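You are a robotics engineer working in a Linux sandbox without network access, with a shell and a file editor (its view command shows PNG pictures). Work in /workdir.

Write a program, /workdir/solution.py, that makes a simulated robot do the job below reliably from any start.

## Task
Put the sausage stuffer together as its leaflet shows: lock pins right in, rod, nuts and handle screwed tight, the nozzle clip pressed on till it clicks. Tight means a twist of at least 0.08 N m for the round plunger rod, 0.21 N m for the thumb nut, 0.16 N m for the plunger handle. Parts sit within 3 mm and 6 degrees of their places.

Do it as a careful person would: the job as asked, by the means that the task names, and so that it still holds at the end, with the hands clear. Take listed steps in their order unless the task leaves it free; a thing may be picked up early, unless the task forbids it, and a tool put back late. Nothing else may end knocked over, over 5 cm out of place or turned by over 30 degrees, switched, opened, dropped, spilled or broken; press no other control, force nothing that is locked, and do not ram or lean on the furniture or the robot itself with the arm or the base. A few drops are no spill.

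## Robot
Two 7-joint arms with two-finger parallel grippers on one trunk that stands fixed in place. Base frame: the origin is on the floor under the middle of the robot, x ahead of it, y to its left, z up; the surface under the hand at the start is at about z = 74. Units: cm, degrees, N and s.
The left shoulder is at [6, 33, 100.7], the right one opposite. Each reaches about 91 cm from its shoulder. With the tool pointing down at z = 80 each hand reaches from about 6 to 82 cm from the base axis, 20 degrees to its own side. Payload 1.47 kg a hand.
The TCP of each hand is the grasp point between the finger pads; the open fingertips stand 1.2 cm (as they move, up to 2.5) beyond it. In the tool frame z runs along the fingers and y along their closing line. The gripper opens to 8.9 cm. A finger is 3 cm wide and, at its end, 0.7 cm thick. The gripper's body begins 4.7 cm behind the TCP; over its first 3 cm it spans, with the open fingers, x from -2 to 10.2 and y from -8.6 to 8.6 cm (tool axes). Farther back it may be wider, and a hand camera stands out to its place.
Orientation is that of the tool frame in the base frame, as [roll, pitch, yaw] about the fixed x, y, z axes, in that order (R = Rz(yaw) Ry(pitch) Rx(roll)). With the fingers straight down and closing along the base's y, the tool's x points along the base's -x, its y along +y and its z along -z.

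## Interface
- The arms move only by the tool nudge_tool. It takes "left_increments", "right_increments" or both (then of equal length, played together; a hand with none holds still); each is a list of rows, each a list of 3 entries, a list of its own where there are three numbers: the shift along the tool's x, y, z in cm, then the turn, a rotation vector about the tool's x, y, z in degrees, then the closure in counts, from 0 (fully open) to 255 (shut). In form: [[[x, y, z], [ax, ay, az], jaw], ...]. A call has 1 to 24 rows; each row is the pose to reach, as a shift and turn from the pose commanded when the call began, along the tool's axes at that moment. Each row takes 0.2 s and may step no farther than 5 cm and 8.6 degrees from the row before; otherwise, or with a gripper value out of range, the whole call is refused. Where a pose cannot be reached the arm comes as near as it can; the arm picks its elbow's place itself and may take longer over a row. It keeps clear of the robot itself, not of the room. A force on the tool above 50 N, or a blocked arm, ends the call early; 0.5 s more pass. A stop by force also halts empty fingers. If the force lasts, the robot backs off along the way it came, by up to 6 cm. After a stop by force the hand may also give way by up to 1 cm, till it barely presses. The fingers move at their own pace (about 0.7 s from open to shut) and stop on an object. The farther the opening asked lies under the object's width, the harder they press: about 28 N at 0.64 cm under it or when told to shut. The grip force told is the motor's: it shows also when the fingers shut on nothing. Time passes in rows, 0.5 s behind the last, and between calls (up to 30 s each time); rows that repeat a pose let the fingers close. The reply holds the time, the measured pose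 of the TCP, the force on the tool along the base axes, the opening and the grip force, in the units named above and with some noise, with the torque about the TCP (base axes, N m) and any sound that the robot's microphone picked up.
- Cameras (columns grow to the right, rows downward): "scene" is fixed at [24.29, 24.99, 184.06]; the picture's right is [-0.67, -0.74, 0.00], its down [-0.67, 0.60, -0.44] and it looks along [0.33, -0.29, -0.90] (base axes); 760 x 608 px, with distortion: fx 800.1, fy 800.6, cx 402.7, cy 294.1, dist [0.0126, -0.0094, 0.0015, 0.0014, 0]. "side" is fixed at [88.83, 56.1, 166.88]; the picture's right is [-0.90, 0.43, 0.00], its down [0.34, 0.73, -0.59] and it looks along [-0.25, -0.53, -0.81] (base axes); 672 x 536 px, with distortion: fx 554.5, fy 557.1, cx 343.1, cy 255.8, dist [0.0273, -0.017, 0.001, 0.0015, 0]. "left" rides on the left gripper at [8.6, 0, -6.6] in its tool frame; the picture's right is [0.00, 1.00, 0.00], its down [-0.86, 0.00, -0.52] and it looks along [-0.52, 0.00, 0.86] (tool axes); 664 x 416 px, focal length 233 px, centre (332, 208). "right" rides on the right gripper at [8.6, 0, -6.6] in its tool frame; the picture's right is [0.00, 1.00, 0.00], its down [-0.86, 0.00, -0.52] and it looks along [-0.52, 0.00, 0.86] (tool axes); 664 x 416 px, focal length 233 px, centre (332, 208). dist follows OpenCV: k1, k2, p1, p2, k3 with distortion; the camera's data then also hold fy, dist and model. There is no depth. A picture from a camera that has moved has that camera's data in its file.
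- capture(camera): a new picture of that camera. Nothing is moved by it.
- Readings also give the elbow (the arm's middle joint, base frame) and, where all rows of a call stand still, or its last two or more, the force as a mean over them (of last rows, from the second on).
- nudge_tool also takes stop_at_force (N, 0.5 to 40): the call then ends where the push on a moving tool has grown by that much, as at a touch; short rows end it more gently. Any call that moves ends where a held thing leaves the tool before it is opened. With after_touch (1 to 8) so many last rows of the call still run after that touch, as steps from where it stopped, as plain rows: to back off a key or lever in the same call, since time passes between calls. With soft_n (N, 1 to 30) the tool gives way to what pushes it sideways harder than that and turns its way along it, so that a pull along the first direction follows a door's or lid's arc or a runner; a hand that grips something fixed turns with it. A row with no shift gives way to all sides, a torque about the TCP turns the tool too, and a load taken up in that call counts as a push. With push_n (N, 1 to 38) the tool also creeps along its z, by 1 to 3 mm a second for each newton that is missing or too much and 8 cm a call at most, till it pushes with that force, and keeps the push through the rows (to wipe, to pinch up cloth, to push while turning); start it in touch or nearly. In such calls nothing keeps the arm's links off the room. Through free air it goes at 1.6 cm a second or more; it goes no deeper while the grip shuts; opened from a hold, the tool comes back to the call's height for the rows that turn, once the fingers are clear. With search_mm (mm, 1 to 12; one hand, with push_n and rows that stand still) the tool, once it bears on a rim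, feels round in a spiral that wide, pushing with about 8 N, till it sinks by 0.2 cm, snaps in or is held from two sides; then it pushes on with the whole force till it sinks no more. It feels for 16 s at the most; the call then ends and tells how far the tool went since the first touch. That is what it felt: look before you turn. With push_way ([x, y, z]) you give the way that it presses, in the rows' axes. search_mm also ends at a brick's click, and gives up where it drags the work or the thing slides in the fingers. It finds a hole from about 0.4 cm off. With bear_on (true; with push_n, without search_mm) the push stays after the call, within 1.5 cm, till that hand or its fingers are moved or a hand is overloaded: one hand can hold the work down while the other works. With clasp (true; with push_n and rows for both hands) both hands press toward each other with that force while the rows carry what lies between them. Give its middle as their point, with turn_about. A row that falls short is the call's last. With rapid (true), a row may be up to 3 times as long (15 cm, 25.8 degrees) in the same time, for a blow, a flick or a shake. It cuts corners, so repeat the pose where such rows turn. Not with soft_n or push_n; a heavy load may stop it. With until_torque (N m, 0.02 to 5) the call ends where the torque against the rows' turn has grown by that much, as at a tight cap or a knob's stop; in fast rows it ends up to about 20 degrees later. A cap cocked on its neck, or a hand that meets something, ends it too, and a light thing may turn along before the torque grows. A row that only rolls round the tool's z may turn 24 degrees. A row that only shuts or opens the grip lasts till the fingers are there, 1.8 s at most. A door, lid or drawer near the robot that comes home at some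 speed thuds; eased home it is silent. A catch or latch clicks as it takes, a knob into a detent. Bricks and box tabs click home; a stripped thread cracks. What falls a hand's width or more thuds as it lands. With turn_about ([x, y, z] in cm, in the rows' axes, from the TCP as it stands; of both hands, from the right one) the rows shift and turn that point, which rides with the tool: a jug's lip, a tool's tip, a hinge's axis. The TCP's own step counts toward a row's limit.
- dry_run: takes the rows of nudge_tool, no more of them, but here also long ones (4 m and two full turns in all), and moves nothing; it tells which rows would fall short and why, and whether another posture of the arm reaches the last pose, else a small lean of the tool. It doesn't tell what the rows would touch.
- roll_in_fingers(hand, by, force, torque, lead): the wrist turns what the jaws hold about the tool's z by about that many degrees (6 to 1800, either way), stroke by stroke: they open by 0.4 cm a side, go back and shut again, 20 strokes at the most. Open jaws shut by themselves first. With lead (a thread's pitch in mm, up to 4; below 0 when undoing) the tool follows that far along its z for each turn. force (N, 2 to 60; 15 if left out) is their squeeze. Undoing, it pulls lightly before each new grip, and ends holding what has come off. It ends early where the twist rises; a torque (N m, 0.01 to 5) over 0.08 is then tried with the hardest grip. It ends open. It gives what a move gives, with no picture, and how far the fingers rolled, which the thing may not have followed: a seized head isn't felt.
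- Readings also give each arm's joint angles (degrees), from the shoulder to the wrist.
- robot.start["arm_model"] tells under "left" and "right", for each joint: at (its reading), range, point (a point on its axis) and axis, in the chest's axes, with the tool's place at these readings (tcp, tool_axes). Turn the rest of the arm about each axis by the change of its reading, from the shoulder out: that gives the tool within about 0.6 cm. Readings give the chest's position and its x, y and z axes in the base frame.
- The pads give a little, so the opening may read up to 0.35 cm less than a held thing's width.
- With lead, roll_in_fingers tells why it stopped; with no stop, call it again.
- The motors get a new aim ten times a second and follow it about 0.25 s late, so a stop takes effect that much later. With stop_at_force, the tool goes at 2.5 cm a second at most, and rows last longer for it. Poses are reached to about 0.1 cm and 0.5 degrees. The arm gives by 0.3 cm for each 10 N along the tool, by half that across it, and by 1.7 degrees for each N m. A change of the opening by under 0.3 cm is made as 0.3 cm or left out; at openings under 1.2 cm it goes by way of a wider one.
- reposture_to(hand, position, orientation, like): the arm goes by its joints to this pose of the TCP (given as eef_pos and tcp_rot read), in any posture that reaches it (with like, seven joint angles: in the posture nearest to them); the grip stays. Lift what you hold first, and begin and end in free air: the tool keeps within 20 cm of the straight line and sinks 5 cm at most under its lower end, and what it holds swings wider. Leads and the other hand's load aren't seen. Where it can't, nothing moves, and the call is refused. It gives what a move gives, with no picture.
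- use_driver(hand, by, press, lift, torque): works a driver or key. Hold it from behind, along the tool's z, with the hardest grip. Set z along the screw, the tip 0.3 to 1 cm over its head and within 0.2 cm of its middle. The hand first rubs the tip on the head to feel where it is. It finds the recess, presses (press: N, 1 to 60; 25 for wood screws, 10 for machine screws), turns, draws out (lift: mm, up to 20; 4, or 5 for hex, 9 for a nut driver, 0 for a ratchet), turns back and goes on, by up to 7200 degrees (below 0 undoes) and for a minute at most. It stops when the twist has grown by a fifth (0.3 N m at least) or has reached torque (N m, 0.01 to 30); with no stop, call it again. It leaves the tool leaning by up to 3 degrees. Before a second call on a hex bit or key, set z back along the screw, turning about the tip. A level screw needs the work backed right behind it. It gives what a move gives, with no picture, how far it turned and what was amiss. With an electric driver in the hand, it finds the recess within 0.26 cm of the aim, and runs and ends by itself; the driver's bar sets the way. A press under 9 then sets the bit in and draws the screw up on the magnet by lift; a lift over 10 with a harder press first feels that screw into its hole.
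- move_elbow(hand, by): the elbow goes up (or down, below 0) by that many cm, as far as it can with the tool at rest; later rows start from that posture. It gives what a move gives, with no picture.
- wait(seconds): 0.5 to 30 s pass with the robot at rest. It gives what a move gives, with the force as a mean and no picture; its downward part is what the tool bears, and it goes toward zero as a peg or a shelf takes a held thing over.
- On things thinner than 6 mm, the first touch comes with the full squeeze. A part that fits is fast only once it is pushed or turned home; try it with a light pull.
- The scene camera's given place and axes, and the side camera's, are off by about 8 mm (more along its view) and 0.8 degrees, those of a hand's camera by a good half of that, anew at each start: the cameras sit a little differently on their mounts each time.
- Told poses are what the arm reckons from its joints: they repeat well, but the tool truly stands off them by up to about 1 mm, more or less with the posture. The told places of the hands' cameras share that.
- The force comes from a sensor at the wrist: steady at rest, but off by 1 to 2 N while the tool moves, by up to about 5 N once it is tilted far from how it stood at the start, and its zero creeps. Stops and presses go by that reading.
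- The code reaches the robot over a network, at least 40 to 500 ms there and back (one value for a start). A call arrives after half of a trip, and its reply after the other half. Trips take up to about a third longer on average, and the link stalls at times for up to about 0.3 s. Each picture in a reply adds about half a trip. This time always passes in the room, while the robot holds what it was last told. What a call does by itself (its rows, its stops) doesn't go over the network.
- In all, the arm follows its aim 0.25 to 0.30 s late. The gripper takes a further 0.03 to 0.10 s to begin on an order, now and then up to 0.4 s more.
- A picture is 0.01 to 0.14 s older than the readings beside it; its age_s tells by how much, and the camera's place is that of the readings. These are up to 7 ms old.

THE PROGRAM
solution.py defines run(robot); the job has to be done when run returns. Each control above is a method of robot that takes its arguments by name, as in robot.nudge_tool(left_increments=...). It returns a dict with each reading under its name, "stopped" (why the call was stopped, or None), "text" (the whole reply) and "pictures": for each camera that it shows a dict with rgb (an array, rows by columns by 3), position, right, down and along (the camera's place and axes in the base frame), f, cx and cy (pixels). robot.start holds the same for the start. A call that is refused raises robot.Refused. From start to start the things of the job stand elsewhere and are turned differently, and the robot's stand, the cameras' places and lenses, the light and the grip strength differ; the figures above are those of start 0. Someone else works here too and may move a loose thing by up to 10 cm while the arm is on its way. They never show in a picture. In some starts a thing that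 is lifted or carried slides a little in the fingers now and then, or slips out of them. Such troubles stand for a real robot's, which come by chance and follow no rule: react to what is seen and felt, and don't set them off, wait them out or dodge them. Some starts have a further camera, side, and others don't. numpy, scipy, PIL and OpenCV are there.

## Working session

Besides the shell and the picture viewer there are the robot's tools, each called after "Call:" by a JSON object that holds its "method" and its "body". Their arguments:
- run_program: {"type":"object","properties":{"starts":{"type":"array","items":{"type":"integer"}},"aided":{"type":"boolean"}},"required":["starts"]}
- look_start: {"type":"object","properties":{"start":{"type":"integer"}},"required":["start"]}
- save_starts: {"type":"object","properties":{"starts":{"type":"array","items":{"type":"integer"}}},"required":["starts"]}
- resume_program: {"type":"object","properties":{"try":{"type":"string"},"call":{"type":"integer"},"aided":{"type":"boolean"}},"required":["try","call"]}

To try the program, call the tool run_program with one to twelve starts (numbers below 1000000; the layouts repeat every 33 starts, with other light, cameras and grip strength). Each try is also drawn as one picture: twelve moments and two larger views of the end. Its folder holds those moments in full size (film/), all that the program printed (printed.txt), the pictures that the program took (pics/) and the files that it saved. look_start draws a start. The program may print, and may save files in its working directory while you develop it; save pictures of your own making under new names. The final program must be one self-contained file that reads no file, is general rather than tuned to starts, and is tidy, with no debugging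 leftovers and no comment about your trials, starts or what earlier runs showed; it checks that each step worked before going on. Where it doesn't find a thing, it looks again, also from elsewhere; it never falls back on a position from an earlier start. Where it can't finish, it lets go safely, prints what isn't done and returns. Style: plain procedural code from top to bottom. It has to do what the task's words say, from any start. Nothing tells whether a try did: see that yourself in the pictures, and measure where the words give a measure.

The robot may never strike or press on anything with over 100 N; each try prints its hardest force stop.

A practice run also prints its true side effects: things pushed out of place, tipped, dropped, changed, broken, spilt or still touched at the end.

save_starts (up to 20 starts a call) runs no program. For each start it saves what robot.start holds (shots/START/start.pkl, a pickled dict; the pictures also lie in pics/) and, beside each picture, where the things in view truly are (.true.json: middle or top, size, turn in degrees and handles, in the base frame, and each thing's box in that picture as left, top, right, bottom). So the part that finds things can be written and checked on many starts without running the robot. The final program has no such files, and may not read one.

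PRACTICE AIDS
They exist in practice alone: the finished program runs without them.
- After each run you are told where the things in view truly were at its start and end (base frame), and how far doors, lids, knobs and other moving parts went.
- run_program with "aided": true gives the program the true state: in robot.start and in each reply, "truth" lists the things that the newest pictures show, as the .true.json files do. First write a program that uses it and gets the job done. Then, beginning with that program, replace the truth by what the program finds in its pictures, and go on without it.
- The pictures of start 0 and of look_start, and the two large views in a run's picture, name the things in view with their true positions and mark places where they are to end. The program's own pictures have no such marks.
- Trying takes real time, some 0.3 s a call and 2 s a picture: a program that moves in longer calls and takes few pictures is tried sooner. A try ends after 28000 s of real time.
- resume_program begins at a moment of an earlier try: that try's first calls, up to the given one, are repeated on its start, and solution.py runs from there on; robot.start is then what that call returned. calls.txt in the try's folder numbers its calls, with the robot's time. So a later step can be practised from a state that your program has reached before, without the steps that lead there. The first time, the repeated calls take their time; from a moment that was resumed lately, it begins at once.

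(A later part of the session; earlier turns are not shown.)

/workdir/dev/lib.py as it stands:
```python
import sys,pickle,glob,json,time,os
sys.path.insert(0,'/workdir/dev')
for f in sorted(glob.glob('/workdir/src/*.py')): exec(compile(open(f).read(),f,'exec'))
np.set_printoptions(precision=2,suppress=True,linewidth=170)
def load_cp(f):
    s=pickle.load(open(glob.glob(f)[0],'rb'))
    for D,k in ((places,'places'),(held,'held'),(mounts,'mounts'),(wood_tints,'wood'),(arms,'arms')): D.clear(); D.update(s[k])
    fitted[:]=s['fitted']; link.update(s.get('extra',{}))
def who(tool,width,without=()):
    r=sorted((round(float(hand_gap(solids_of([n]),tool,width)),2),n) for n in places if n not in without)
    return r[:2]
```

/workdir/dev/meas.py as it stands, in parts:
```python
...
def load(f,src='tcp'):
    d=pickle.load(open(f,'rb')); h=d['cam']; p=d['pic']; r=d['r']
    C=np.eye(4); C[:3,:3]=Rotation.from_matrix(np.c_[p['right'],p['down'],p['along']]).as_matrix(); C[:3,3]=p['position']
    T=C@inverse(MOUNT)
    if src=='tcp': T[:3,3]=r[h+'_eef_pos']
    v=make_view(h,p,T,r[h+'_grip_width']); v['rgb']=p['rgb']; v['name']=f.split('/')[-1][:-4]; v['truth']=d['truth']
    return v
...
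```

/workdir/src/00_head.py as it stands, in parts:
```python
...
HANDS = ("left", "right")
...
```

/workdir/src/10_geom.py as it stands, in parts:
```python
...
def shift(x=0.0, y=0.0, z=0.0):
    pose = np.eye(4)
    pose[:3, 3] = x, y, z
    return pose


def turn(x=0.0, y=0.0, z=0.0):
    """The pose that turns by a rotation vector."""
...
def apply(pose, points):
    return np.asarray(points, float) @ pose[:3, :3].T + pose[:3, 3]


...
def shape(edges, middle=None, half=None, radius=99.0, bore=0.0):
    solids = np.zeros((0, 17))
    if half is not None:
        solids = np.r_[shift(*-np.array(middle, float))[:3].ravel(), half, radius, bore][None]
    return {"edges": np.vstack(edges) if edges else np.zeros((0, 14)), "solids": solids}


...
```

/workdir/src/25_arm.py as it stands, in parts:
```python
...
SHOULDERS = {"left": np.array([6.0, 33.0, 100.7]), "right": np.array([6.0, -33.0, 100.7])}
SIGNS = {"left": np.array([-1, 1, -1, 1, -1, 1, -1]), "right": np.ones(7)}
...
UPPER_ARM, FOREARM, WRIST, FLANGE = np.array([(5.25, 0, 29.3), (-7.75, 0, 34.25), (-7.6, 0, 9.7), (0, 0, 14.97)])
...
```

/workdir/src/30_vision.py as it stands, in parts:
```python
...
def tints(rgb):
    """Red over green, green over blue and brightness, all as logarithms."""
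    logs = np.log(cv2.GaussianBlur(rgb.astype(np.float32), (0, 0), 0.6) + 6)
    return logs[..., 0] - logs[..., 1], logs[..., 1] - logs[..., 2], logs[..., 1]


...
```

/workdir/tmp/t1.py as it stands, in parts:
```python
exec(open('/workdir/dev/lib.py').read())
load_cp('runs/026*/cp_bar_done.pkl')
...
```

Call:
{"method": "run_program", "body": {"starts": [0,1,2], "aided": true}}

```text
start 0: the program ran to its end; ended at 71 s after 36 calls; force stops 0; side effects: none; picture: runs/034_start0/film.png
truly, at the start (base frame, cm): stuffer base middle [73.5, 1.7, 77.7], turned -81.0 degrees; yellow gasket middle [58.2, -20.8, 75.5], turned -91.0 degrees; white piston middle [83.3, -35.8, 76.3], turned 152.0 degrees; blue seal middle [58.0, -32.3, 75.6], turned -91.0 degrees; steel barrel middle [72.4, -18.0, 79.0], turned -99.0 degrees; square post middle [73.9, 29.5, 84.3], turned -99.0 degrees; lock pin middle [58.4, 16.3, 74.8], turned -97.0 degrees; square post middle [72.4, 19.6, 84.3], turned -99.0 degrees; lock pin middle [54.8, 7.5, 74.8], turned -111.0 degrees; red crossbar middle [45.2, -16.4, 74.7], turned -64.0 degrees; white nozzle middle [72.5, 37.5, 76.8], turned -99.0 degrees; thumb nut middle [43.9, 7.3, 74.9], turned -24.0 degrees; thumb nut middle [56.5, -2.5, 74.9], turned 45.0 degrees; round plunger rod middle [73.1, 24.5, 81.1], turned -99.0 degrees; plunger handle middle [65.2, 28.0, 75.1], turned 88.0 degrees; nozzle clip middle [55.1, 28.6, 74.7], turned -105.0 degrees
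truly, at the end (base frame, cm): stuffer base middle [73.5, 1.7, 77.7], turned -81.0 degrees; yellow gasket middle [58.2, -20.8, 75.5], turned -91.0 degrees; white piston middle [83.3, -35.8, 76.3], turned 152.0 degrees; blue seal middle [58.0, -32.3, 75.6], turned -91.0 degrees; steel barrel middle [72.4, -18.0, 79.0], turned -99.0 degrees; square post middle [73.9, 29.5, 84.3], turned -99.0 degrees; lock pin middle [58.4, 16.3, 74.8], turned -97.0 degrees; square post middle [72.4, 19.6, 84.3], turned -99.0 degrees; lock pin middle [54.8, 7.5, 74.8], turned -111.0 degrees; red crossbar middle [45.2, -16.4, 74.7], turned -64.0 degrees; white nozzle middle [72.5, 37.5, 76.8], turned -99.0 degrees; thumb nut middle [43.9, 7.3, 74.9], turned -24.0 degrees; thumb nut middle [56.5, -2.5, 74.9], turned 45.0 degrees; round plunger rod middle [73.1, 24.5, 81.1], turned -99.0 degrees; plunger handle middle [65.2, 28.0, 75.1], turned 88.0 degrees; nozzle clip middle [55.1, 28.6, 74.7], turned -105.0 degrees

start 1: the program ran to its end; ended at 3 s after 1 calls; force stops 0; side effects: none; picture: runs/034_start1/film.png
truly, at the start (base frame, cm): stuffer base middle [65.7, 8.1, 77.7], turned -98.0 degrees; yellow gasket middle [47.2, -8.2, 75.5], turned -98.0 degrees; white piston middle [78.3, -31.0, 76.3], turned 47.0 degrees; blue seal middle [45.5, -19.6, 75.6], turned -98.0 degrees; steel barrel middle [73.6, -11.2, 79.0], turned -89.0 degrees; square post middle [72.8, 38.3, 84.3], turned -97.0 degrees; lock pin middle [52.4, 19.1, 74.8], turned -106.0 degrees; square post middle [71.5, 28.4, 84.3], turned -97.0 degrees; lock pin middle [53.5, 12.0, 74.8], turned -98.0 degrees; red crossbar middle [63.1, -21.5, 74.7], turned 97.0 degrees; white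 nozzle middle [47.8, 37.0, 76.8], turned -88.0 degrees; thumb nut middle [52.8, 5.5, 74.9], turned -83.0 degrees; thumb nut middle [40.1, 11.0, 74.9], turned 73.0 degrees; round plunger rod middle [72.2, 33.4, 81.1], turned -97.0 degrees; plunger handle middle [60.9, 24.8, 75.1], turned 4.0 degrees; nozzle clip middle [44.9, 18.3, 74.7], turned -43.0 degrees
truly, at the end (base frame, cm): stuffer base middle [65.7, 8.1, 77.7], turned -98.0 degrees; yellow gasket middle [47.2, -8.2, 75.5], turned -98.0 degrees; white piston middle [78.3, -31.0, 76.3], turned 47.0 degrees; blue seal middle [45.5, -19.6, 75.6], turned -98.0 degrees; steel barrel middle [73.6, -11.2, 79.0], turned -89.0 degrees; square post middle [72.8, 38.3, 84.3], turned -97.0 degrees; lock pin middle [52.4, 19.1, 74.8], turned -106.0 degrees; square post middle [71.5, 28.4, 84.3], turned -97.0 degrees; lock pin middle [53.5, 12.0, 74.8], turned -98.0 degrees; red crossbar middle [63.1, -21.5, 74.7], turned 97.0 degrees; white nozzle middle [47.8, 37.0, 76.8], turned -88.0 degrees; thumb nut middle [52.8, 5.5, 74.9], turned -83.0 degrees; thumb nut middle [40.1, 11.0, 74.9], turned 73.0 degrees; round plunger rod middle [72.2, 33.4, 81.1], turned -97.0 degrees; plunger handle middle [60.9, 24.8, 75.1], turned 4.0 degrees; nozzle clip middle [44.9, 18.3, 74.7], turned -43.0 degrees
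last):
  File "solution.py", line 1685, in run
    try: _run(robot)
         ~~~~^^^^^^^
  File "solution.py", line 1675, in run
    V=bench_views('left')+bench_views('right'); del places['unknown']
      ~~~~~~~~~~~^^^^^^^^
  File "solution.py", line 1155, in bench_views
    make_way_for(hand)
    ~~~~~~~~~~~~^^^^^^
  File "solution.py", line 802, in make_way_for
    travel(other, rest_pose(other))
    ~~~~~~^^^^^^^^^^^^^^^^^^^^^^^^^
  File "solution.py", line 791, in travel
    repose(hand, tool, end)
    ~~~~~~^^^^^^^^^^^^^^^^^
  File "solution.py", line 773, in repose
    raise Trouble(f"the {hand} arm met something on its way")
<run_path>.Trouble: the right arm met something on its way

start 2: the program ran to its end; ended at 66 s after 35 calls; force stops 0; side effects: none; picture: runs/034_start2/film.png
truly, at the start (base frame, cm): stuffer base middle [70.1, 8.0, 77.7], turned -92.0 degrees; yellow gasket middle [52.6, -13.8, 75.5], turned -94.0 degrees; white piston middle [69.4, -31.0, 76.3], turned -83.0 degrees; blue seal middle [51.8, -25.2, 75.6], turned -94.0 degrees; steel barrel middle [69.4, -12.8, 79.0], turned 123.0 degrees; square post middle [73.5, 35.5, 84.3], turned -90.0 degrees; lock pin middle [55.1, 17.8, 74.8], turned -82.0 degrees; square post middle [73.5, 25.5, 84.3], turned -90.0 degrees; lock pin middle [57.8, 11.8, 74.8], turned -107.0 degrees; red crossbar middle [40.7, -15.3, 74.7], turned -107.0 degrees; white nozzle middle [50.0, 39.4, 76.8], turned -96.0 degrees; thumb nut middle [52.3, 4.6, 74.9], turned -163.0 degrees; thumb nut middle [46.2, 3.7, 74.9], turned -58.0 degrees; round plunger rod middle [73.5, 30.5, 81.1], turned -90.0 degrees; plunger handle middle [55.5, 28.9, 75.1], turned -2.0 degrees; nozzle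 clip middle [45.2, 29.6, 74.7], turned 112.0 degrees
truly, at the end (base frame, cm): stuffer base middle [70.1, 8.0, 77.7], turned -92.0 degrees; yellow gasket middle [52.6, -13.8, 75.5], turned -94.0 degrees; white piston middle [69.4, -31.0, 76.3], turned -83.0 degrees; blue seal middle [51.8, -25.2, 75.6], turned -94.0 degrees; steel barrel middle [69.4, -12.8, 79.0], turned 123.0 degrees; square post middle [73.5, 35.5, 84.3], turned -90.0 degrees; lock pin middle [55.1, 17.8, 74.8], turned -82.0 degrees; square post middle [73.5, 25.5, 84.3], turned -90.0 degrees; lock pin middle [57.8, 11.8, 74.8], turned -107.0 degrees; red crossbar middle [40.7, -15.3, 74.7], turned -107.0 degrees; white nozzle middle [50.0, 39.4, 76.8], turned -96.0 degrees; thumb nut middle [52.3, 4.6, 74.9], turned -163.0 degrees; thumb nut middle [46.2, 3.7, 74.9], turned -58.0 degrees; round plunger rod middle [73.5, 30.5, 81.1], turned -90.0 degrees; plunger handle middle [55.5, 28.9, 75.1], turned -2.0 degrees; nozzle clip middle [45.2, 29.6, 74.7], turned 112.0 degrees
```

```bash
cd /workdir; tail -n 3 runs/03[456]*/log.txt | cut -c1-200; python3 - <<'E'
import cv2,glob,numpy as np
f=sorted(glob.glob('/workdir/runs/034*/v*.png'))[:8]
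im=[cv2.resize(cv2.imread(x)[::-1,::-1],None,fx=.72,fy=.72,interpolation=cv2.INTER_AREA) for x in f]
o=[2,1,5,6,3,0,4,7]
cv2.imwrite('/workdir/tmp/a.png',np.vstack([np.hstack([im[i] for i in o[k:k+4]]) for k in (0,4)]))
E
```

```text
==> runs/034_start0/log.txt <==
[36 70s] look left
[36 70s] 8 6
[36 70s] END real 62 cpu 2

==> runs/034_start1/log.txt <==
<run_path>.Trouble: the right arm met something on its way

[1 3s] END real 2 cpu 1

==> runs/034_start2/log.txt <==
[35 66s] look left
[35 66s] 8 6
[35 66s] END real 62 cpu 2
```

View /workdir/tmp/a.png

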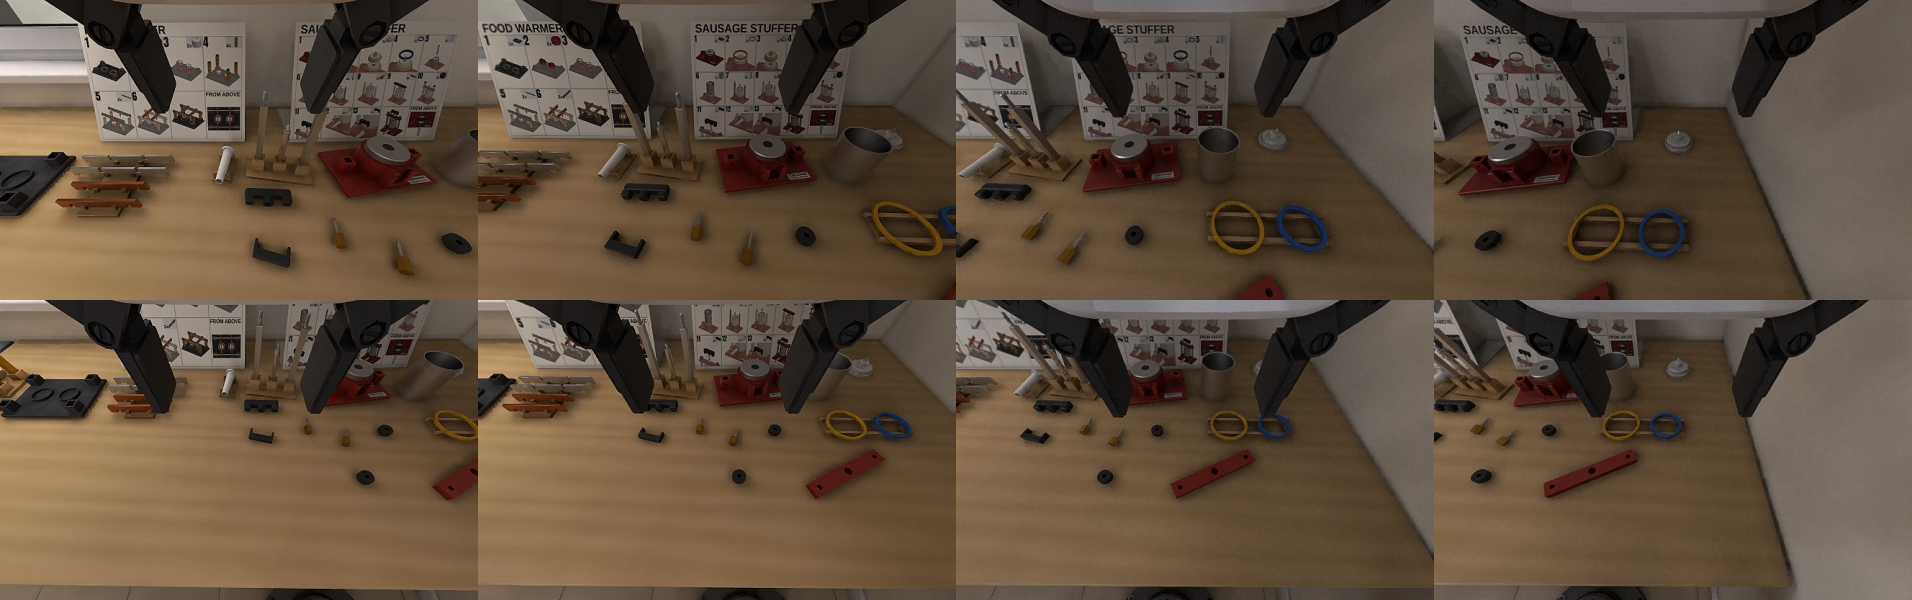

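```bash
cd /workdir; head -3 runs/034_start1/log.txt | cut -c1-600; python3 - <<'E'
import pickle,numpy as np
for n in list(range(0,36,2))+[1,3,5]:
    s=pickle.load(open(f'/workdir/shots/{n}/start.pkl','rb'))
    print(n,s['left_eef_pos'],s['right_eef_pos'],s['right_tcp_rot'],s['right_joint angles'],s['chest position'])
E
```

```text
[1 3s] repos r   40.94 -21.69 102.62 | 179.4 -1.1 141.9 F 0.1 0.0 0.0 T -0.01 0.01 0.00 w 8.88 0.1 q 28 -22 -9 128 -2 73 -122 ey -37 dq 124 STOP stopped (right hand): the arm was blocked; the commanded pose is now the measured one ['the right forearm leant on something, up to 28 N: ', 'stops so far: 1', 'stopped (right hand): the arm was blocked; the commanded pose is now the measured one']
[1 3s] Traceback (most recent call last):
  File "solution.py", line 1685, in run
0 [41.23, 21.04, 102.44] [40.88, -21.51, 108.74] [179.9, 0.0, 179.8] [56.1, -25.4, -29.5, 118.0, -12.2, 84.6, -149.6] [0.01, 0.0, 100.71]
2 [35.15, 17.24, 109.79] [42.23, -18.95, 102.0] [180.0, 0.0, -180.0] [35.2, -17.7, -12.4, 125.8, -3.9, 71.5, -155.3] [0.0, 0.0, 100.7]
4 [44.17, 13.75, 101.42] [34.39, -18.82, 110.45] [180.0, -0.1, 179.9] [61.8, -34.6, -24.2, 122.1, -13.4, 90.2, -138.4] [-0.01, -0.02, 100.7]
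6 [43.99, 14.42, 101.63] [44.12, -26.67, 102.81] [-180.0, 0.0, 180.0] [55.4, -23.8, -38.8, 124.5, -15.1, 74.9, -157.0] [-0.01, 0.01, 100.7]
8 [43.97, 14.31, 105.32] [55.39, -29.38, 100.91] [180.0, 0.1, 180.0] [109.1, -33.0, -87.5, 104.0, -33.6, 79.6, -151.0] [-0.01, 0.0, 100.66]
10 [41.97, 19.43, 101.74] [36.41, -14.42, 110.45] [-180.0, 0.0, 180.0] [35.5, -23.2, -3.1, 117.0, -1.2, 86.2, -147.3] [0.01, 0.0, 100.69]
12 [43.14, 16.87, 105.5] [41.23, -20.92, 105.7] [179.9, -0.1, -180.0] [28.1, -21.0, -7.7, 122.8, -2.7, 78.0, -158.6] [0.01, 0.01, 100.71]
14 [41.91, 19.54, 101.68] [37.99, -9.68, 106.37] [179.9, 0.2, -179.8] [48.1, -16.7, -10.3, 117.9, -3.1, 78.4, -141.3] [0.01, -0.01, 100.7]
16 [42.53, 18.27, 104.05] [42.46, -18.36, 101.29] [-180.0, 0.0, -180.0] [42.3, -17.2, -18.1, 126.0, -5.6, 70.5, -153.2] [-0.01, 0.01, 100.69]
18 [38.31, 8.1, 109.98] [55.76, -30.42, 100.21] [-180.0, 0.0, 180.0] [110.1, -41.4, -84.7, 103.3, -41.6, 83.5, -147.1] [-0.01, 0.02, 100.69]
20 [44.92, 11.18, 105.37] [42.82, -17.75, 103.35] [179.9, 0.1, 179.9] [58.8, -18.7, -31.5, 122.0, -10.0, 74.3, -148.5] [-0.01, -0.0, 100.68]
22 [40.18, 22.98, 106.69] [41.8, -19.8, 101.26] [180.0, 0.0, -180.0] [34.7, -19.0, -12.7, 128.0, -4.4, 70.6, -155.9] [-0.01, 0.0, 100.71]
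24 [44.11, 14.01, 101.56] [42.89, -17.44, 107.66] [-180.0, 0.1, -180.0] [83.7, -25.8, -48.4, 114.1, -19.1, 83.9, -139.7] [0.02, -0.01, 100.68]
26 [44.25, 13.53, 101.39] [34.22, -19.04, 101.87] [-180.0, 0.0, -180.0] [21.7, -32.3, 3.7, 137.8, 2.1, 74.5, -155.8] [-0.01, 0.01, 100.72]
28 [41.8, 19.87, 107.07] [41.44, -20.58, 104.41] [179.9, 0.0, 180.0] [32.9, -20.6, -11.5, 124.4, -4.1, 75.9, -156.9] [0.01, -0.01, 100.7]
30 [40.45, 22.6, 103.95] [44.53, -12.56, 104.7] [-180.0, 0.0, -180.0] [45.5, -8.8, -16.3, 112.9, -2.5, 75.6, -150.0] [0.01, -0.01, 100.69]
32 [43.97, 14.49, 100.67] [42.33, -18.68, 106.91] [-180.0, 0.0, -179.9] [57.2, -20.3, -29.6, 117.5, -10.0, 80.4, -149.3] [-0.0, 0.01, 100.71]
34 [42.5, 18.4, 107.75] [42.83, -17.54, 103.17] [180.0, 0.0, -179.9] [46.3, -16.6, -20.7, 122.1, -6.0, 73.5, -152.0] [0.0, -0.0, 100.69]
1 [40.64, 22.14, 108.54] [42.36, -18.62, 101.86] [180.0, 0.0, -179.9] [42.1, -17.8, -18.1, 125.6, -5.8, 71.5, -153.4] [-0.01, -0.02, 100.7]
3 [37.7, 10.7, 107.63] [41.89, -19.68, 101.04] [180.0, 0.1, -179.9] [80.4, -30.7, -49.6, 127.2, -23.8, 75.1, -138.5] [0.01, -0.0, 100.71]
5 [41.11, 21.15, 102.82] [43.14, -16.73, 106.76] [-180.0, 0.1, 179.9] [49.1, -15.7, -21.9, 115.4, -6.0, 79.2, -150.9] [0.01, -0.01, 100.71]
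```

```bash
cd /workdir; python3 - <<'E'
import cv2,glob,numpy as np
f=sorted(glob.glob('/workdir/runs/034_start1/film/*')); print(len(f),f[:3])
a=cv2.imread(f[0]); b=cv2.imread(f[min(11,len(f)-1)]); print(a.shape,b.shape)
cv2.imwrite('/workdir/tmp/a.png',np.hstack([cv2.resize(x,(560,448)) for x in (a,b)]))
E
```

```text
12 ['/workdir/runs/034_start1/film/00_0s.png', '/workdir/runs/034_start1/film/01_0s.png', '/workdir/runs/034_start1/film/02_0s.png']
(400, 640, 3) (400, 640, 3)
```

View /workdir/tmp/a.png

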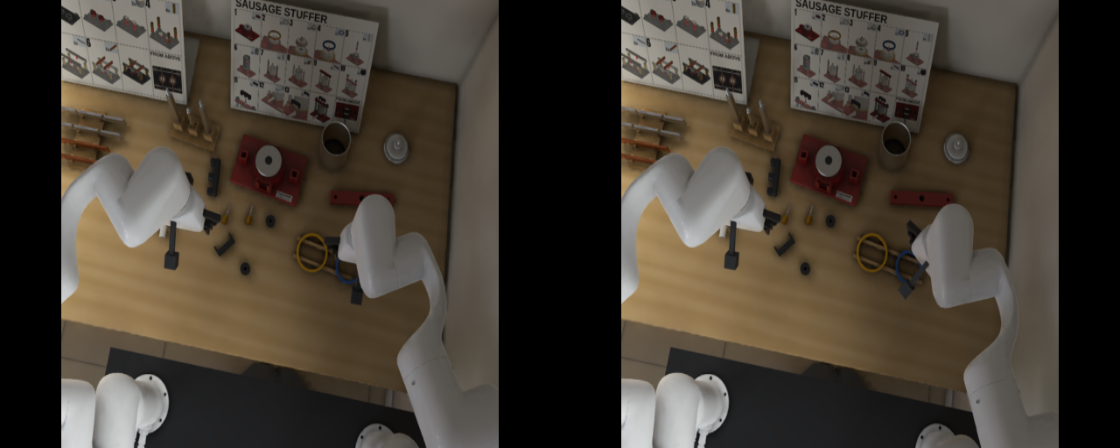

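```bash
cd /workdir; cat > tmp/r1.py <<'E'
import pickle,cv2,numpy as np,sys
def rect(p,S=2.4,z=74):
    xs=np.arange(115,10,-1/S); ys=np.arange(75,-75,-1/S); Xg,Yg=np.meshgrid(xs,ys,indexing='ij')
    P=np.dstack([Xg,Yg,0*Xg+z])-np.array(p['position']); d=P@np.array(p['along']); u=P@np.array(p['right'])/d; v=P@np.array(p['down'])/d
    return cv2.remap(p['rgb'][:,:,::-1],(p['cx']+p['f']*u).astype('f4'),(p['cy']+p.get('fy',p['f'])*v).astype('f4'),cv2.INTER_LINEAR)
T=[]
for n in map(int,sys.argv[1:]):
    s=pickle.load(open(f'/workdir/shots/{n}/start.pkl','rb')); im=rect(s['pictures']['scene']); r=rect(s['pictures']['right']); m=im.sum(2)==0; im[m]=r[m]
    im=(255*(im/np.percentile(im,97)).clip(0,1)**0.8).astype('u1').copy()
    for y in (-55,-45,0,50): cv2.line(im,(int((75-y)*2.4),0),(int((75-y)*2.4),400),(0,255,255),1)
    for x in (30,80,100): cv2.line(im,(0,int((115-x)*2.4)),(400,int((115-x)*2.4)),(255,255,0),1)
    cv2.putText(im,str(n),(3,15),0,.6,(0,0,255),2); T.append(im)
cv2.imwrite('/workdir/tmp/a.png',np.vstack([np.hstack(T[k:k+5]) for k in range(0,len(T),5)]))
E
python3 tmp/r1.py 0 1 2 3 4 5 6 7 8 9 10 11 12 13 14
```

```text
(no output)
```

View /workdir/tmp/a.png

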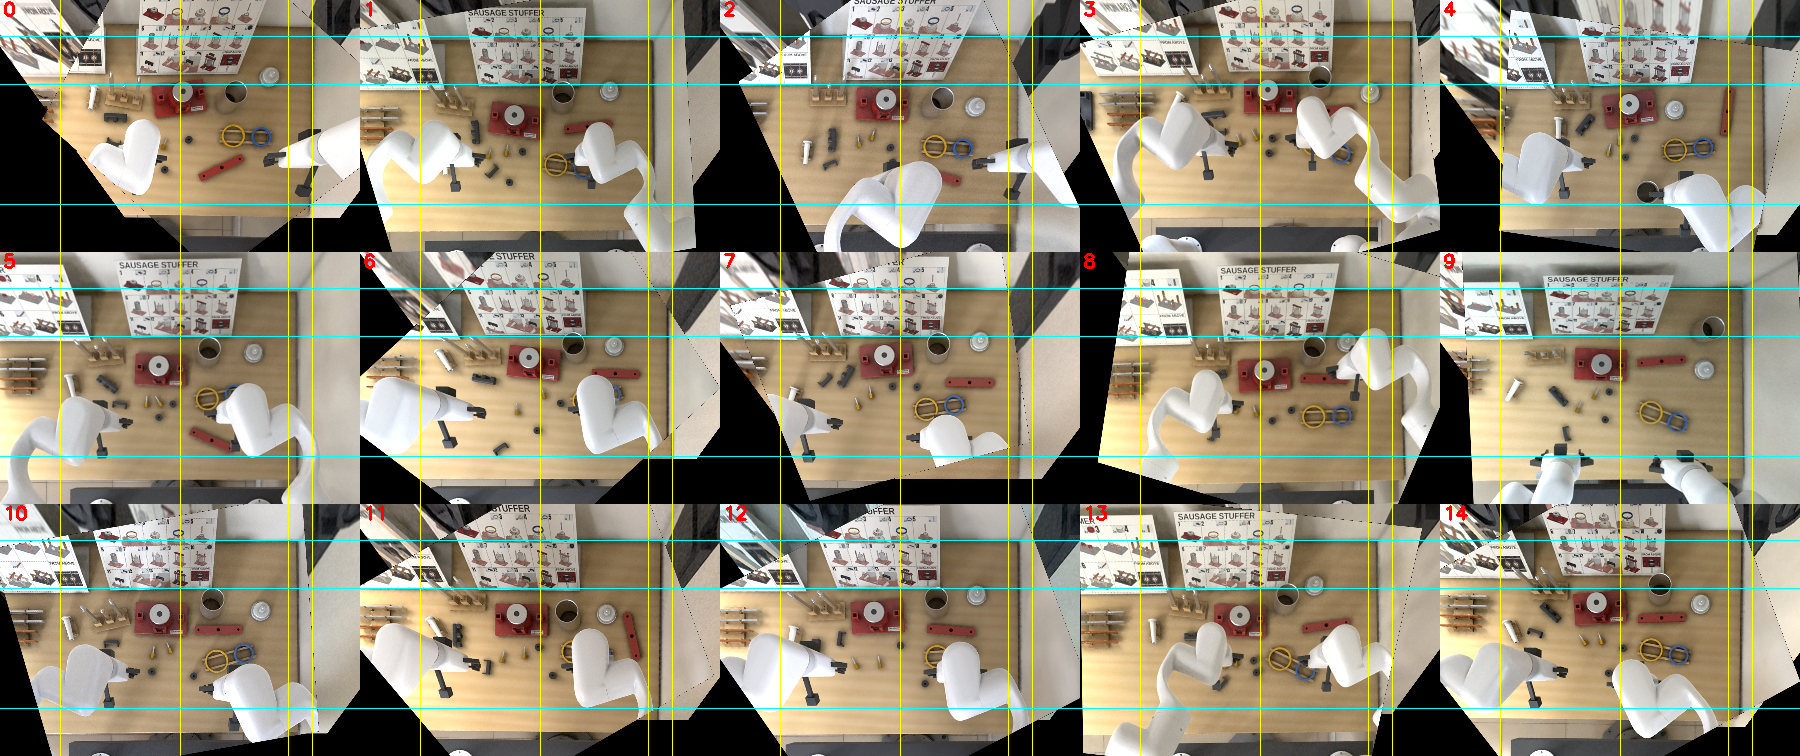

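```bash
cd /workdir; cat > tmp/r2.py <<'E'
exec(open('/workdir/dev/lib.py').read())
def frames(hand,q):
    q=np.array(q)*SIGNS[hand]; F={}
    A=shift(*SHOULDERS[hand])@turn(z=q[0])@turn(y=q[1]); F['upper']=A@turn(z=q[2])
    A=F['upper']@shift(*UPPER_ARM)@turn(y=q[3]); F['fore']=A
    A=A@shift(*FOREARM)@turn(z=q[4]); F['wrist']=A
    F['palm']=A@turn(y=q[5])@shift(*WRIST)
    if hand=='left': F={k:v@np.diag([1,-1,1,1]) for k,v in F.items()}
    return F
G={'upper':((-14,18),(-18,18),(-8,42)),'fore':((-20,12),(-18,18),(-12,42)),'wrist':((-16,12),(-18,18),(-16,16)),'palm':((-12,18),(-14,14),(-22,10))}
grids={k:np.stack(np.meshgrid(*[np.arange(a,b+.1,1.) for a,b in v],indexing='ij'),-1) for k,v in G.items()}
cnt={(k,h):np.zeros(g.shape[:3]) for k,g in grids.items() for h in HANDS}
for n in list(range(36))+[66,67,68,69]:
    s=pickle.load(open(f'shots/{n}/start.pkl','rb'))
    for cam in ('scene','side'):
        if cam not in s['pictures']: continue
        p=s['pictures'][cam]; w,y,l=tints(p['rgb']); sat=w+y; t=np.percentile(sat,80); m=cv2.erode((sat>t-0.17).astype('u1'),np.ones((3,3)))
        for h in HANDS:
            for k,T in frames(h,s[h+'_joint angles']).items():
                P=apply(T,grids[k].reshape(-1,3))-p['position']; d=P@np.array(p['along']); u=(p['cx']+p['f']*(P@np.array(p['right']))/d).astype(int); v=(p['cy']+p['f']*(P@np.array(p['down']))/d).astype(int)
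                ok=(d>5)&(u>=0)&(v>=0)&(u<m.shape[1])&(v<m.shape[0]); c=np.zeros(len(P)); c[ok]=m[v[ok],u[ok]]; cnt[k,h]+=c.reshape(grids[k].shape[:3])
T=[]
for h in HANDS:
  R=[]
  for k in G:
    c=cnt[k,h]
    for ax,nm in ((0,'y'),(1,'x')):
        im=(255*np.exp(-c.min(ax)/3)).astype('u1').T[::-1]; im=cv2.cvtColor(cv2.resize(im,None,fx=6,fy=6,interpolation=0),8)
        lo=G[k][1-ax][0]; top=G[k][2][1]
        for a in range(-15,20,5): cv2.line(im,(int((a-lo+.5)*6),0),(int((a-lo+.5)*6),400),(0,0,255) if a==0 else (0,150,0),1)
        for a in range(-20,45,10): cv2.line(im,(0,int((top-a+.5)*6)),(400,int((top-a+.5)*6)),(0,0,255) if a==0 else (0,150,0),1)
        cv2.putText(im,f'{h[0]} {k} {nm}',(2,12),0,.45,(0,255,255),1); R.append(cv2.copyMakeBorder(im,0,335-im.shape[0],0,4,0))
  T.append(np.hstack(R))
cv2.imwrite('tmp/a.png',np.vstack(T))
E
python3 tmp/r2.py
```

```text
(no output)
```

View /workdir/tmp/a.png

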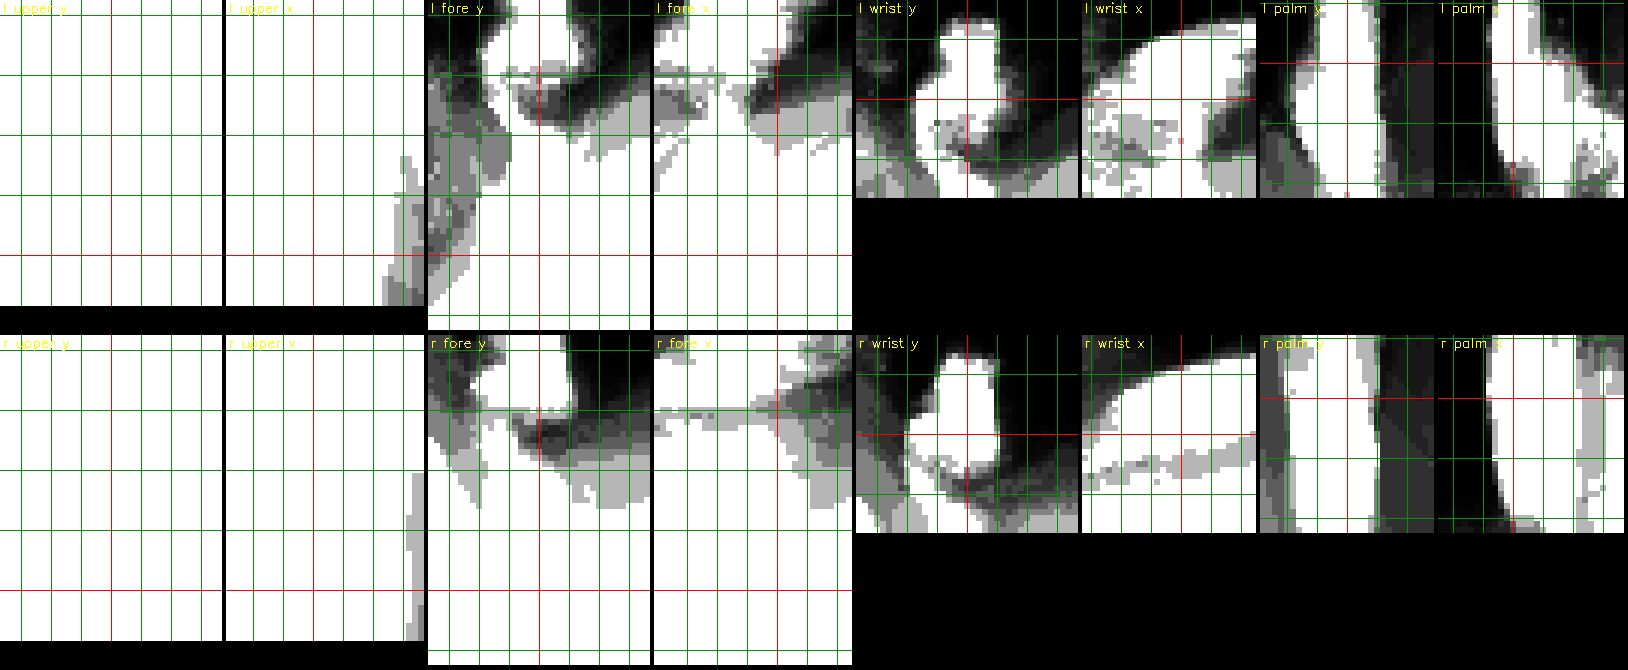

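```bash
cd /workdir; cat > tmp/r3.py <<'E'
exec(open('/workdir/tmp/r2.py').read().split('G={')[0])
def wall_y(s):
    p=s['pictures']['right']; xs=np.arange(30,60,1.); ys=np.arange(-40,-66,-0.2); Xg,Yg=np.meshgrid(xs,ys,indexing='ij')
    P=np.dstack([Xg,Yg,0*Xg+74])-np.array(p['position']); d=P@np.array(p['along']); u=P@np.array(p['right'])/d; v=P@np.array(p['down'])/d
    w,y,l=tints(p['rgb']); m=cv2.remap(w+y,(p['cx']+p['f']*u).astype('f4'),(p['cy']+p['f']*v).astype('f4'),1,borderValue=np.nan)
    m=np.nanmedian(m,0); g=m[:-6]-m[6:]; return ys[3+np.nanargmax(g)]
import warnings; warnings.filterwarnings('ignore')
for n in range(33):
    s=pickle.load(open(f'shots/{n}/start.pkl','rb')); F=frames('right',s['right_joint angles'])['fore']
    print(n,'wall',round(wall_y(s),1),'elbow',F[:3,3].round(1),'bulge',apply(F,(0,-12.5,0))[1].round(1),apply(F,(-7.75,-6,15))[1].round(1),s['right_joint angles'][:4])
F=frames('right',[28,-22,-9,128,-2,73,-122])['fore']; print(F[:3,3],apply(F,(0,-12.5,0)))
E
python3 tmp/r3.py; python3 - <<'E'
import cv2,glob
a=cv2.imread('/workdir/shots/3/pics/000_scene.png'); b=cv2.imread(sorted(glob.glob('/workdir/runs/034_start1/film/*'))[-1]); c=cv2.imread('/workdir/shots/1/pics/000_scene.png')
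import numpy as np
cv2.imwrite('/workdir/tmp/a.png',np.hstack([cv2.resize((255*(x/255)**.6).astype('u1'),(620,496)) for x in (a,c)]))
E
```

```text
0 wall -53.4 elbow [  3.4 -41.4 129.1] bulge -52.1 -40.1 [56.1, -25.4, -29.5, 118.0]
1 wall -49.6 elbow [  4.  -37.  130.1] bulge -48.3 -35.7 [42.1, -17.8, -18.1, 125.6]
2 wall -48.8 elbow [  3.4 -36.2 130.2] bulge -47.7 -35.3 [35.2, -17.7, -12.4, 125.8]
3 wall -58.2 elbow [  7.9 -45.5 127.6] bulge -55.0 -41.6 [80.4, -30.7, -49.6, 127.2]
4 wall -58.6 elbow [  1.9 -45.2 127.5] bulge -54.3 -41.0 [61.8, -34.6, -24.2, 122.1]
5 wall -49.2 elbow [  5.4 -36.7 130.2] bulge -47.7 -34.8 [49.1, -15.7, -21.9, 115.4]
6 wall -54.6 elbow [  4.1 -41.5 129.2] bulge -52.9 -42.4 [55.4, -23.8, -38.8, 124.5]
7 wall -49.0 elbow [  1.8 -37.2 129.9] bulge -47.5 -33.4 [40.3, -21.6, -5.9, 116.9]
8 wall -58.6 elbow [ 16.1 -46.2 125.4] bulge -55.9 -46.9 [109.1, -33.0, -87.5, 104.0]
9 wall -47.8 elbow [  4.6 -35.4 130.3] bulge -45.2 -30.4 [45.8, -15.3, -7.8, 114.2]
10 wall -48.6 elbow [  0.7 -37.1 129.7] bulge -47.7 -34.0 [35.5, -23.2, -3.1, 117.0]
11 wall -48.8 elbow [ -0.1 -35.5 129.7] bulge -47.4 -36.2 [20.0, -22.9, -2.4, 128.3]
12 wall -49.4 elbow [  1.4 -36.3 129.9] bulge -47.9 -36.3 [28.1, -21.0, -7.7, 122.8]
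13 wall -49.8 elbow [  4.4 -36.7 130.2] bulge -47.9 -35.1 [42.4, -16.7, -18.0, 125.6]
14 wall -48.4 elbow [  4.4 -36.2 130.2] bulge -46.0 -31.1 [48.1, -16.7, -10.3, 117.9]
15 wall -49.0 elbow [  2.9 -37.7 129.9] bulge -47.7 -33.6 [46.9, -20.7, -10.9, 114.7]
16 wall -48.6 elbow [  4.2 -36.8 130.2] bulge -48.1 -35.4 [42.3, -17.2, -18.1, 126.0]
17 wall -53.4 elbow [  2.8 -42.2 128.8] bulge -52.9 -40.9 [55.2, -27.3, -29.8, 122.5]
18 wall -59.2 elbow [ 17.4 -49.1 123. ] bulge -57.4 -48.9 [110.1, -41.4, -84.7, 103.3]
19 wall -48.4 elbow [  4.7 -36.9 130.2] bulge -48.0 -35.4 [46.1, -16.7, -19.9, 115.3]
20 wall -54.2 elbow [  5.7 -38.8 129.9] bulge -49.6 -36.6 [58.8, -18.7, -31.5, 122.0]
21 wall -49.6 elbow [  2.1 -36.9 130. ] bulge -48.4 -36.4 [33.4, -20.3, -12.1, 127.6]
22 wall -48.6 elbow [  2.8 -36.6 130.1] bulge -48.1 -35.9 [34.7, -19.0, -12.7, 128.0]
23 wall -59.0 elbow [  3.4 -46.6 127. ] bulge -56.4 -44.4 [65.7, -35.2, -37.8, 125.5]
24 wall -53.0 elbow [  8.8 -43.  128.6] bulge -52.3 -39.2 [83.7, -25.8, -48.4, 114.1]
25 wall -49.6 elbow [  3.3 -37.4 130. ] bulge -47.4 -32.8 [47.2, -19.9, -11.0, 120.2]
26 wall -48.2 elbow [ -4.6 -36.8 128.3] bulge -48.2 -35.2 [21.7, -32.3, 3.7, 137.8]
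27 wall -49.2 elbow [ -1.8 -37.1 129.1] bulge -48.0 -34.9 [28.0, -27.3, 0.7, 121.6]
28 wall -48.2 elbow [  2.  -36.9 129.9] bulge -48.4 -36.5 [32.9, -20.6, -11.5, 124.4]
29 wall -48.2 elbow [  0.1 -35.4 129.8] bulge -47.3 -36.6 [20.2, -22.5, -2.7, 116.2]
30 wall -49.4 elbow [  7.4 -33.7 130.4] bulge -44.6 -31.0 [45.5, -8.8, -16.3, 112.9]
31 wall -48.8 elbow [  3.8 -37.  130.1] bulge -48.2 -35.8 [41.4, -18.0, -16.7, 117.9]
32 wall -53.8 elbow [  5.  -39.4 129.8] bulge -50.1 -37.4 [57.2, -20.3, -29.6, 117.5]
[  0.94 -36.62 129.81] [  5.13 -48.37 129.08]
```

View /workdir/tmp/a.png

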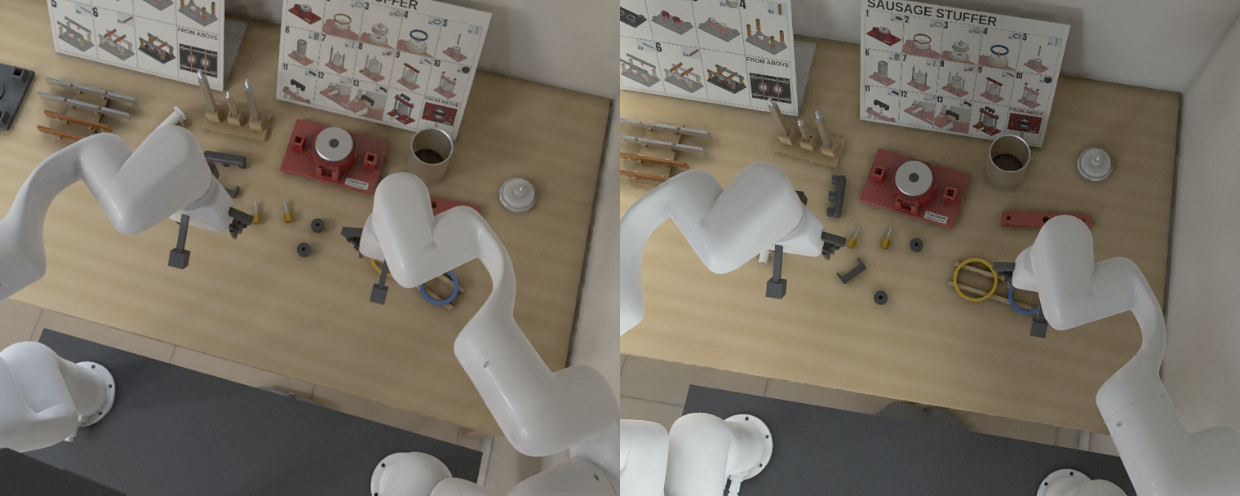

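```bash
cd /workdir; grep -h ' r ' runs/009*/log.txt | grep 'nudge\|repos' | sed -E 's/^(\[[0-9]+) [0-9]+s\] (nudge|repos) r ([0-9]+r)?.*\| ([-0-9. ]+) F.* q ([-0-9 ]+) ey (-?[0-9]+).*/\1 \2 \3 q \5 ey \6/' | head -60 | column -c 200; grep -n "forearm_balls\|forward(" src/*.py | cut -c1-150
```

```text
src/25_arm.py:21:def forward(hand, postures):
src/25_arm.py:134:def forearm_balls(elbow, wrist):
src/40_motion.py:83:    (tool,), (elbow,), (wrist,) = forward(hand, arms[hand]["joints"])
src/40_motion.py:102:    (tool,), (elbow,), (wrist,) = forward(hand, posture)
src/40_motion.py:104:    return min(hand_gap(solids, tool, arms[hand]["width"]), gap(solids, forearm_balls(elbow, wrist)), *load)
src/40_motion.py:117:        _, (elbow,), (wrist,) = forward(hand, postures[index])
src/40_motion.py:118:        room = 4.0 if solids is None else gap(solids, forearm_balls(elbow, wrist))
src/40_motion.py:126:    tool = shift(z=height) @ forward(hand, posture)[0][0]
src/40_motion.py:136:    tools = forward(hand, way)[0]
src/40_motion.py:167:            repose(hand, forward(hand, middle)[0][0], middle)
src/40_motion.py:191:        repose(hand, forward(hand, via)[0][0], via)bash: column: command not found
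```

```bash
cd /workdir; grep -h ' r ' runs/009*/log.txt | grep 'nudge\|repos' | sed -E 's/^\[([0-9]+) [0-9]+s\] (n|r)[a-z]+ r .* q ([-0-9 ]+) ey (-?[0-9]+).*/\1\2 \3 (\4)/' | head -56 | paste - - - - 
```

```text
18r 1 -40 2 139 1 81 2 (-33)	50n 1 -40 2 139 1 81 2 (-33)	51r 26 45 4 69 -3 67 -47 (-22)	53n 26 46 4 69 -3 66 -47 (-22)
54n 26 48 4 71 -3 61 -47 (-22)	55n 26 48 4 71 -3 61 -47 (-22)	56n 28 42 4 83 -3 56 -42 (-22)	57n 28 42 4 83 -3 56 -42 (-22)
58n 28 37 5 81 -3 62 -42 (-22)	60n 28 38 5 81 -3 62 -42 (-22)	61r 10 11 4 129 -1 40 -76 (-31)	63n 10 12 4 129 -2 39 -76 (-31)
64n 10 18 4 129 -2 33 -75 (-30)	65n 10 18 4 130 -2 33 -75 (-30)	66n 9 15 5 129 -2 36 -76 (-30)	68r 19 20 2 103 -1 57 -32 (-28)
69r 24 36 4 86 -4 58 14 (-24)	70n 24 37 4 86 -4 57 14 (-24)	72n 25 37 3 85 -5 58 15 (-24)	74n 25 38 3 85 -5 57 15 (-24)
75n 25 38 3 85 -5 57 15 (-23)	76n 25 34 4 82 -4 64 14 (-24)	78n 25 34 4 82 -4 64 14 (-24)	79r 12 34 1 65 -0 73 4 (-29)
80r -4 43 1 80 1 41 -6 (-34)	82n -4 45 1 80 1 41 -6 (-34)	83n -4 51 1 76 1 38 -6 (-35)	84n -4 51 1 76 1 38 -6 (-35)
85n -4 49 1 76 1 40 -6 (-34)	87r -4 41 1 69 1 55 -6 (-34)	88r 24 39 3 56 10 93 -124 (-24)	89r 24 46 4 64 9 78 -126 (-23)
90n 24 46 4 65 9 77 -126 (-23)	92n 24 46 4 65 9 77 -126 (-23)	94n 24 46 4 66 9 76 -126 (-23)	95n 24 46 4 66 9 76 -126 (-23)
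96n 23 46 4 58 8 84 -125 (-23)	98n 23 47 4 58 8 84 -125 (-23)	99r 0 7 -3 134 1 39 -64 (-33)	101n 0 8 -3 134 1 38 -64 (-33)
102n 0 14 -3 135 1 31 -65 (-33)	103n 0 14 -3 135 1 31 -65 (-33)	104n 0 11 -3 135 1 34 -64 (-33)	106r 30 28 2 85 -2 68 108 (-24)
107r 30 31 2 90 -2 60 108 (-23)	108n 30 31 2 91 -2 58 108 (-23)	110n 30 31 2 91 -2 59 108 (-23)	112n 30 32 2 91 -2 58 108 (-23)
113n 30 32 2 91 -2 58 108 (-23)	114n 30 29 2 87 -2 65 108 (-23)	116r 1 -40 2 139 1 81 2 (-33)	
```

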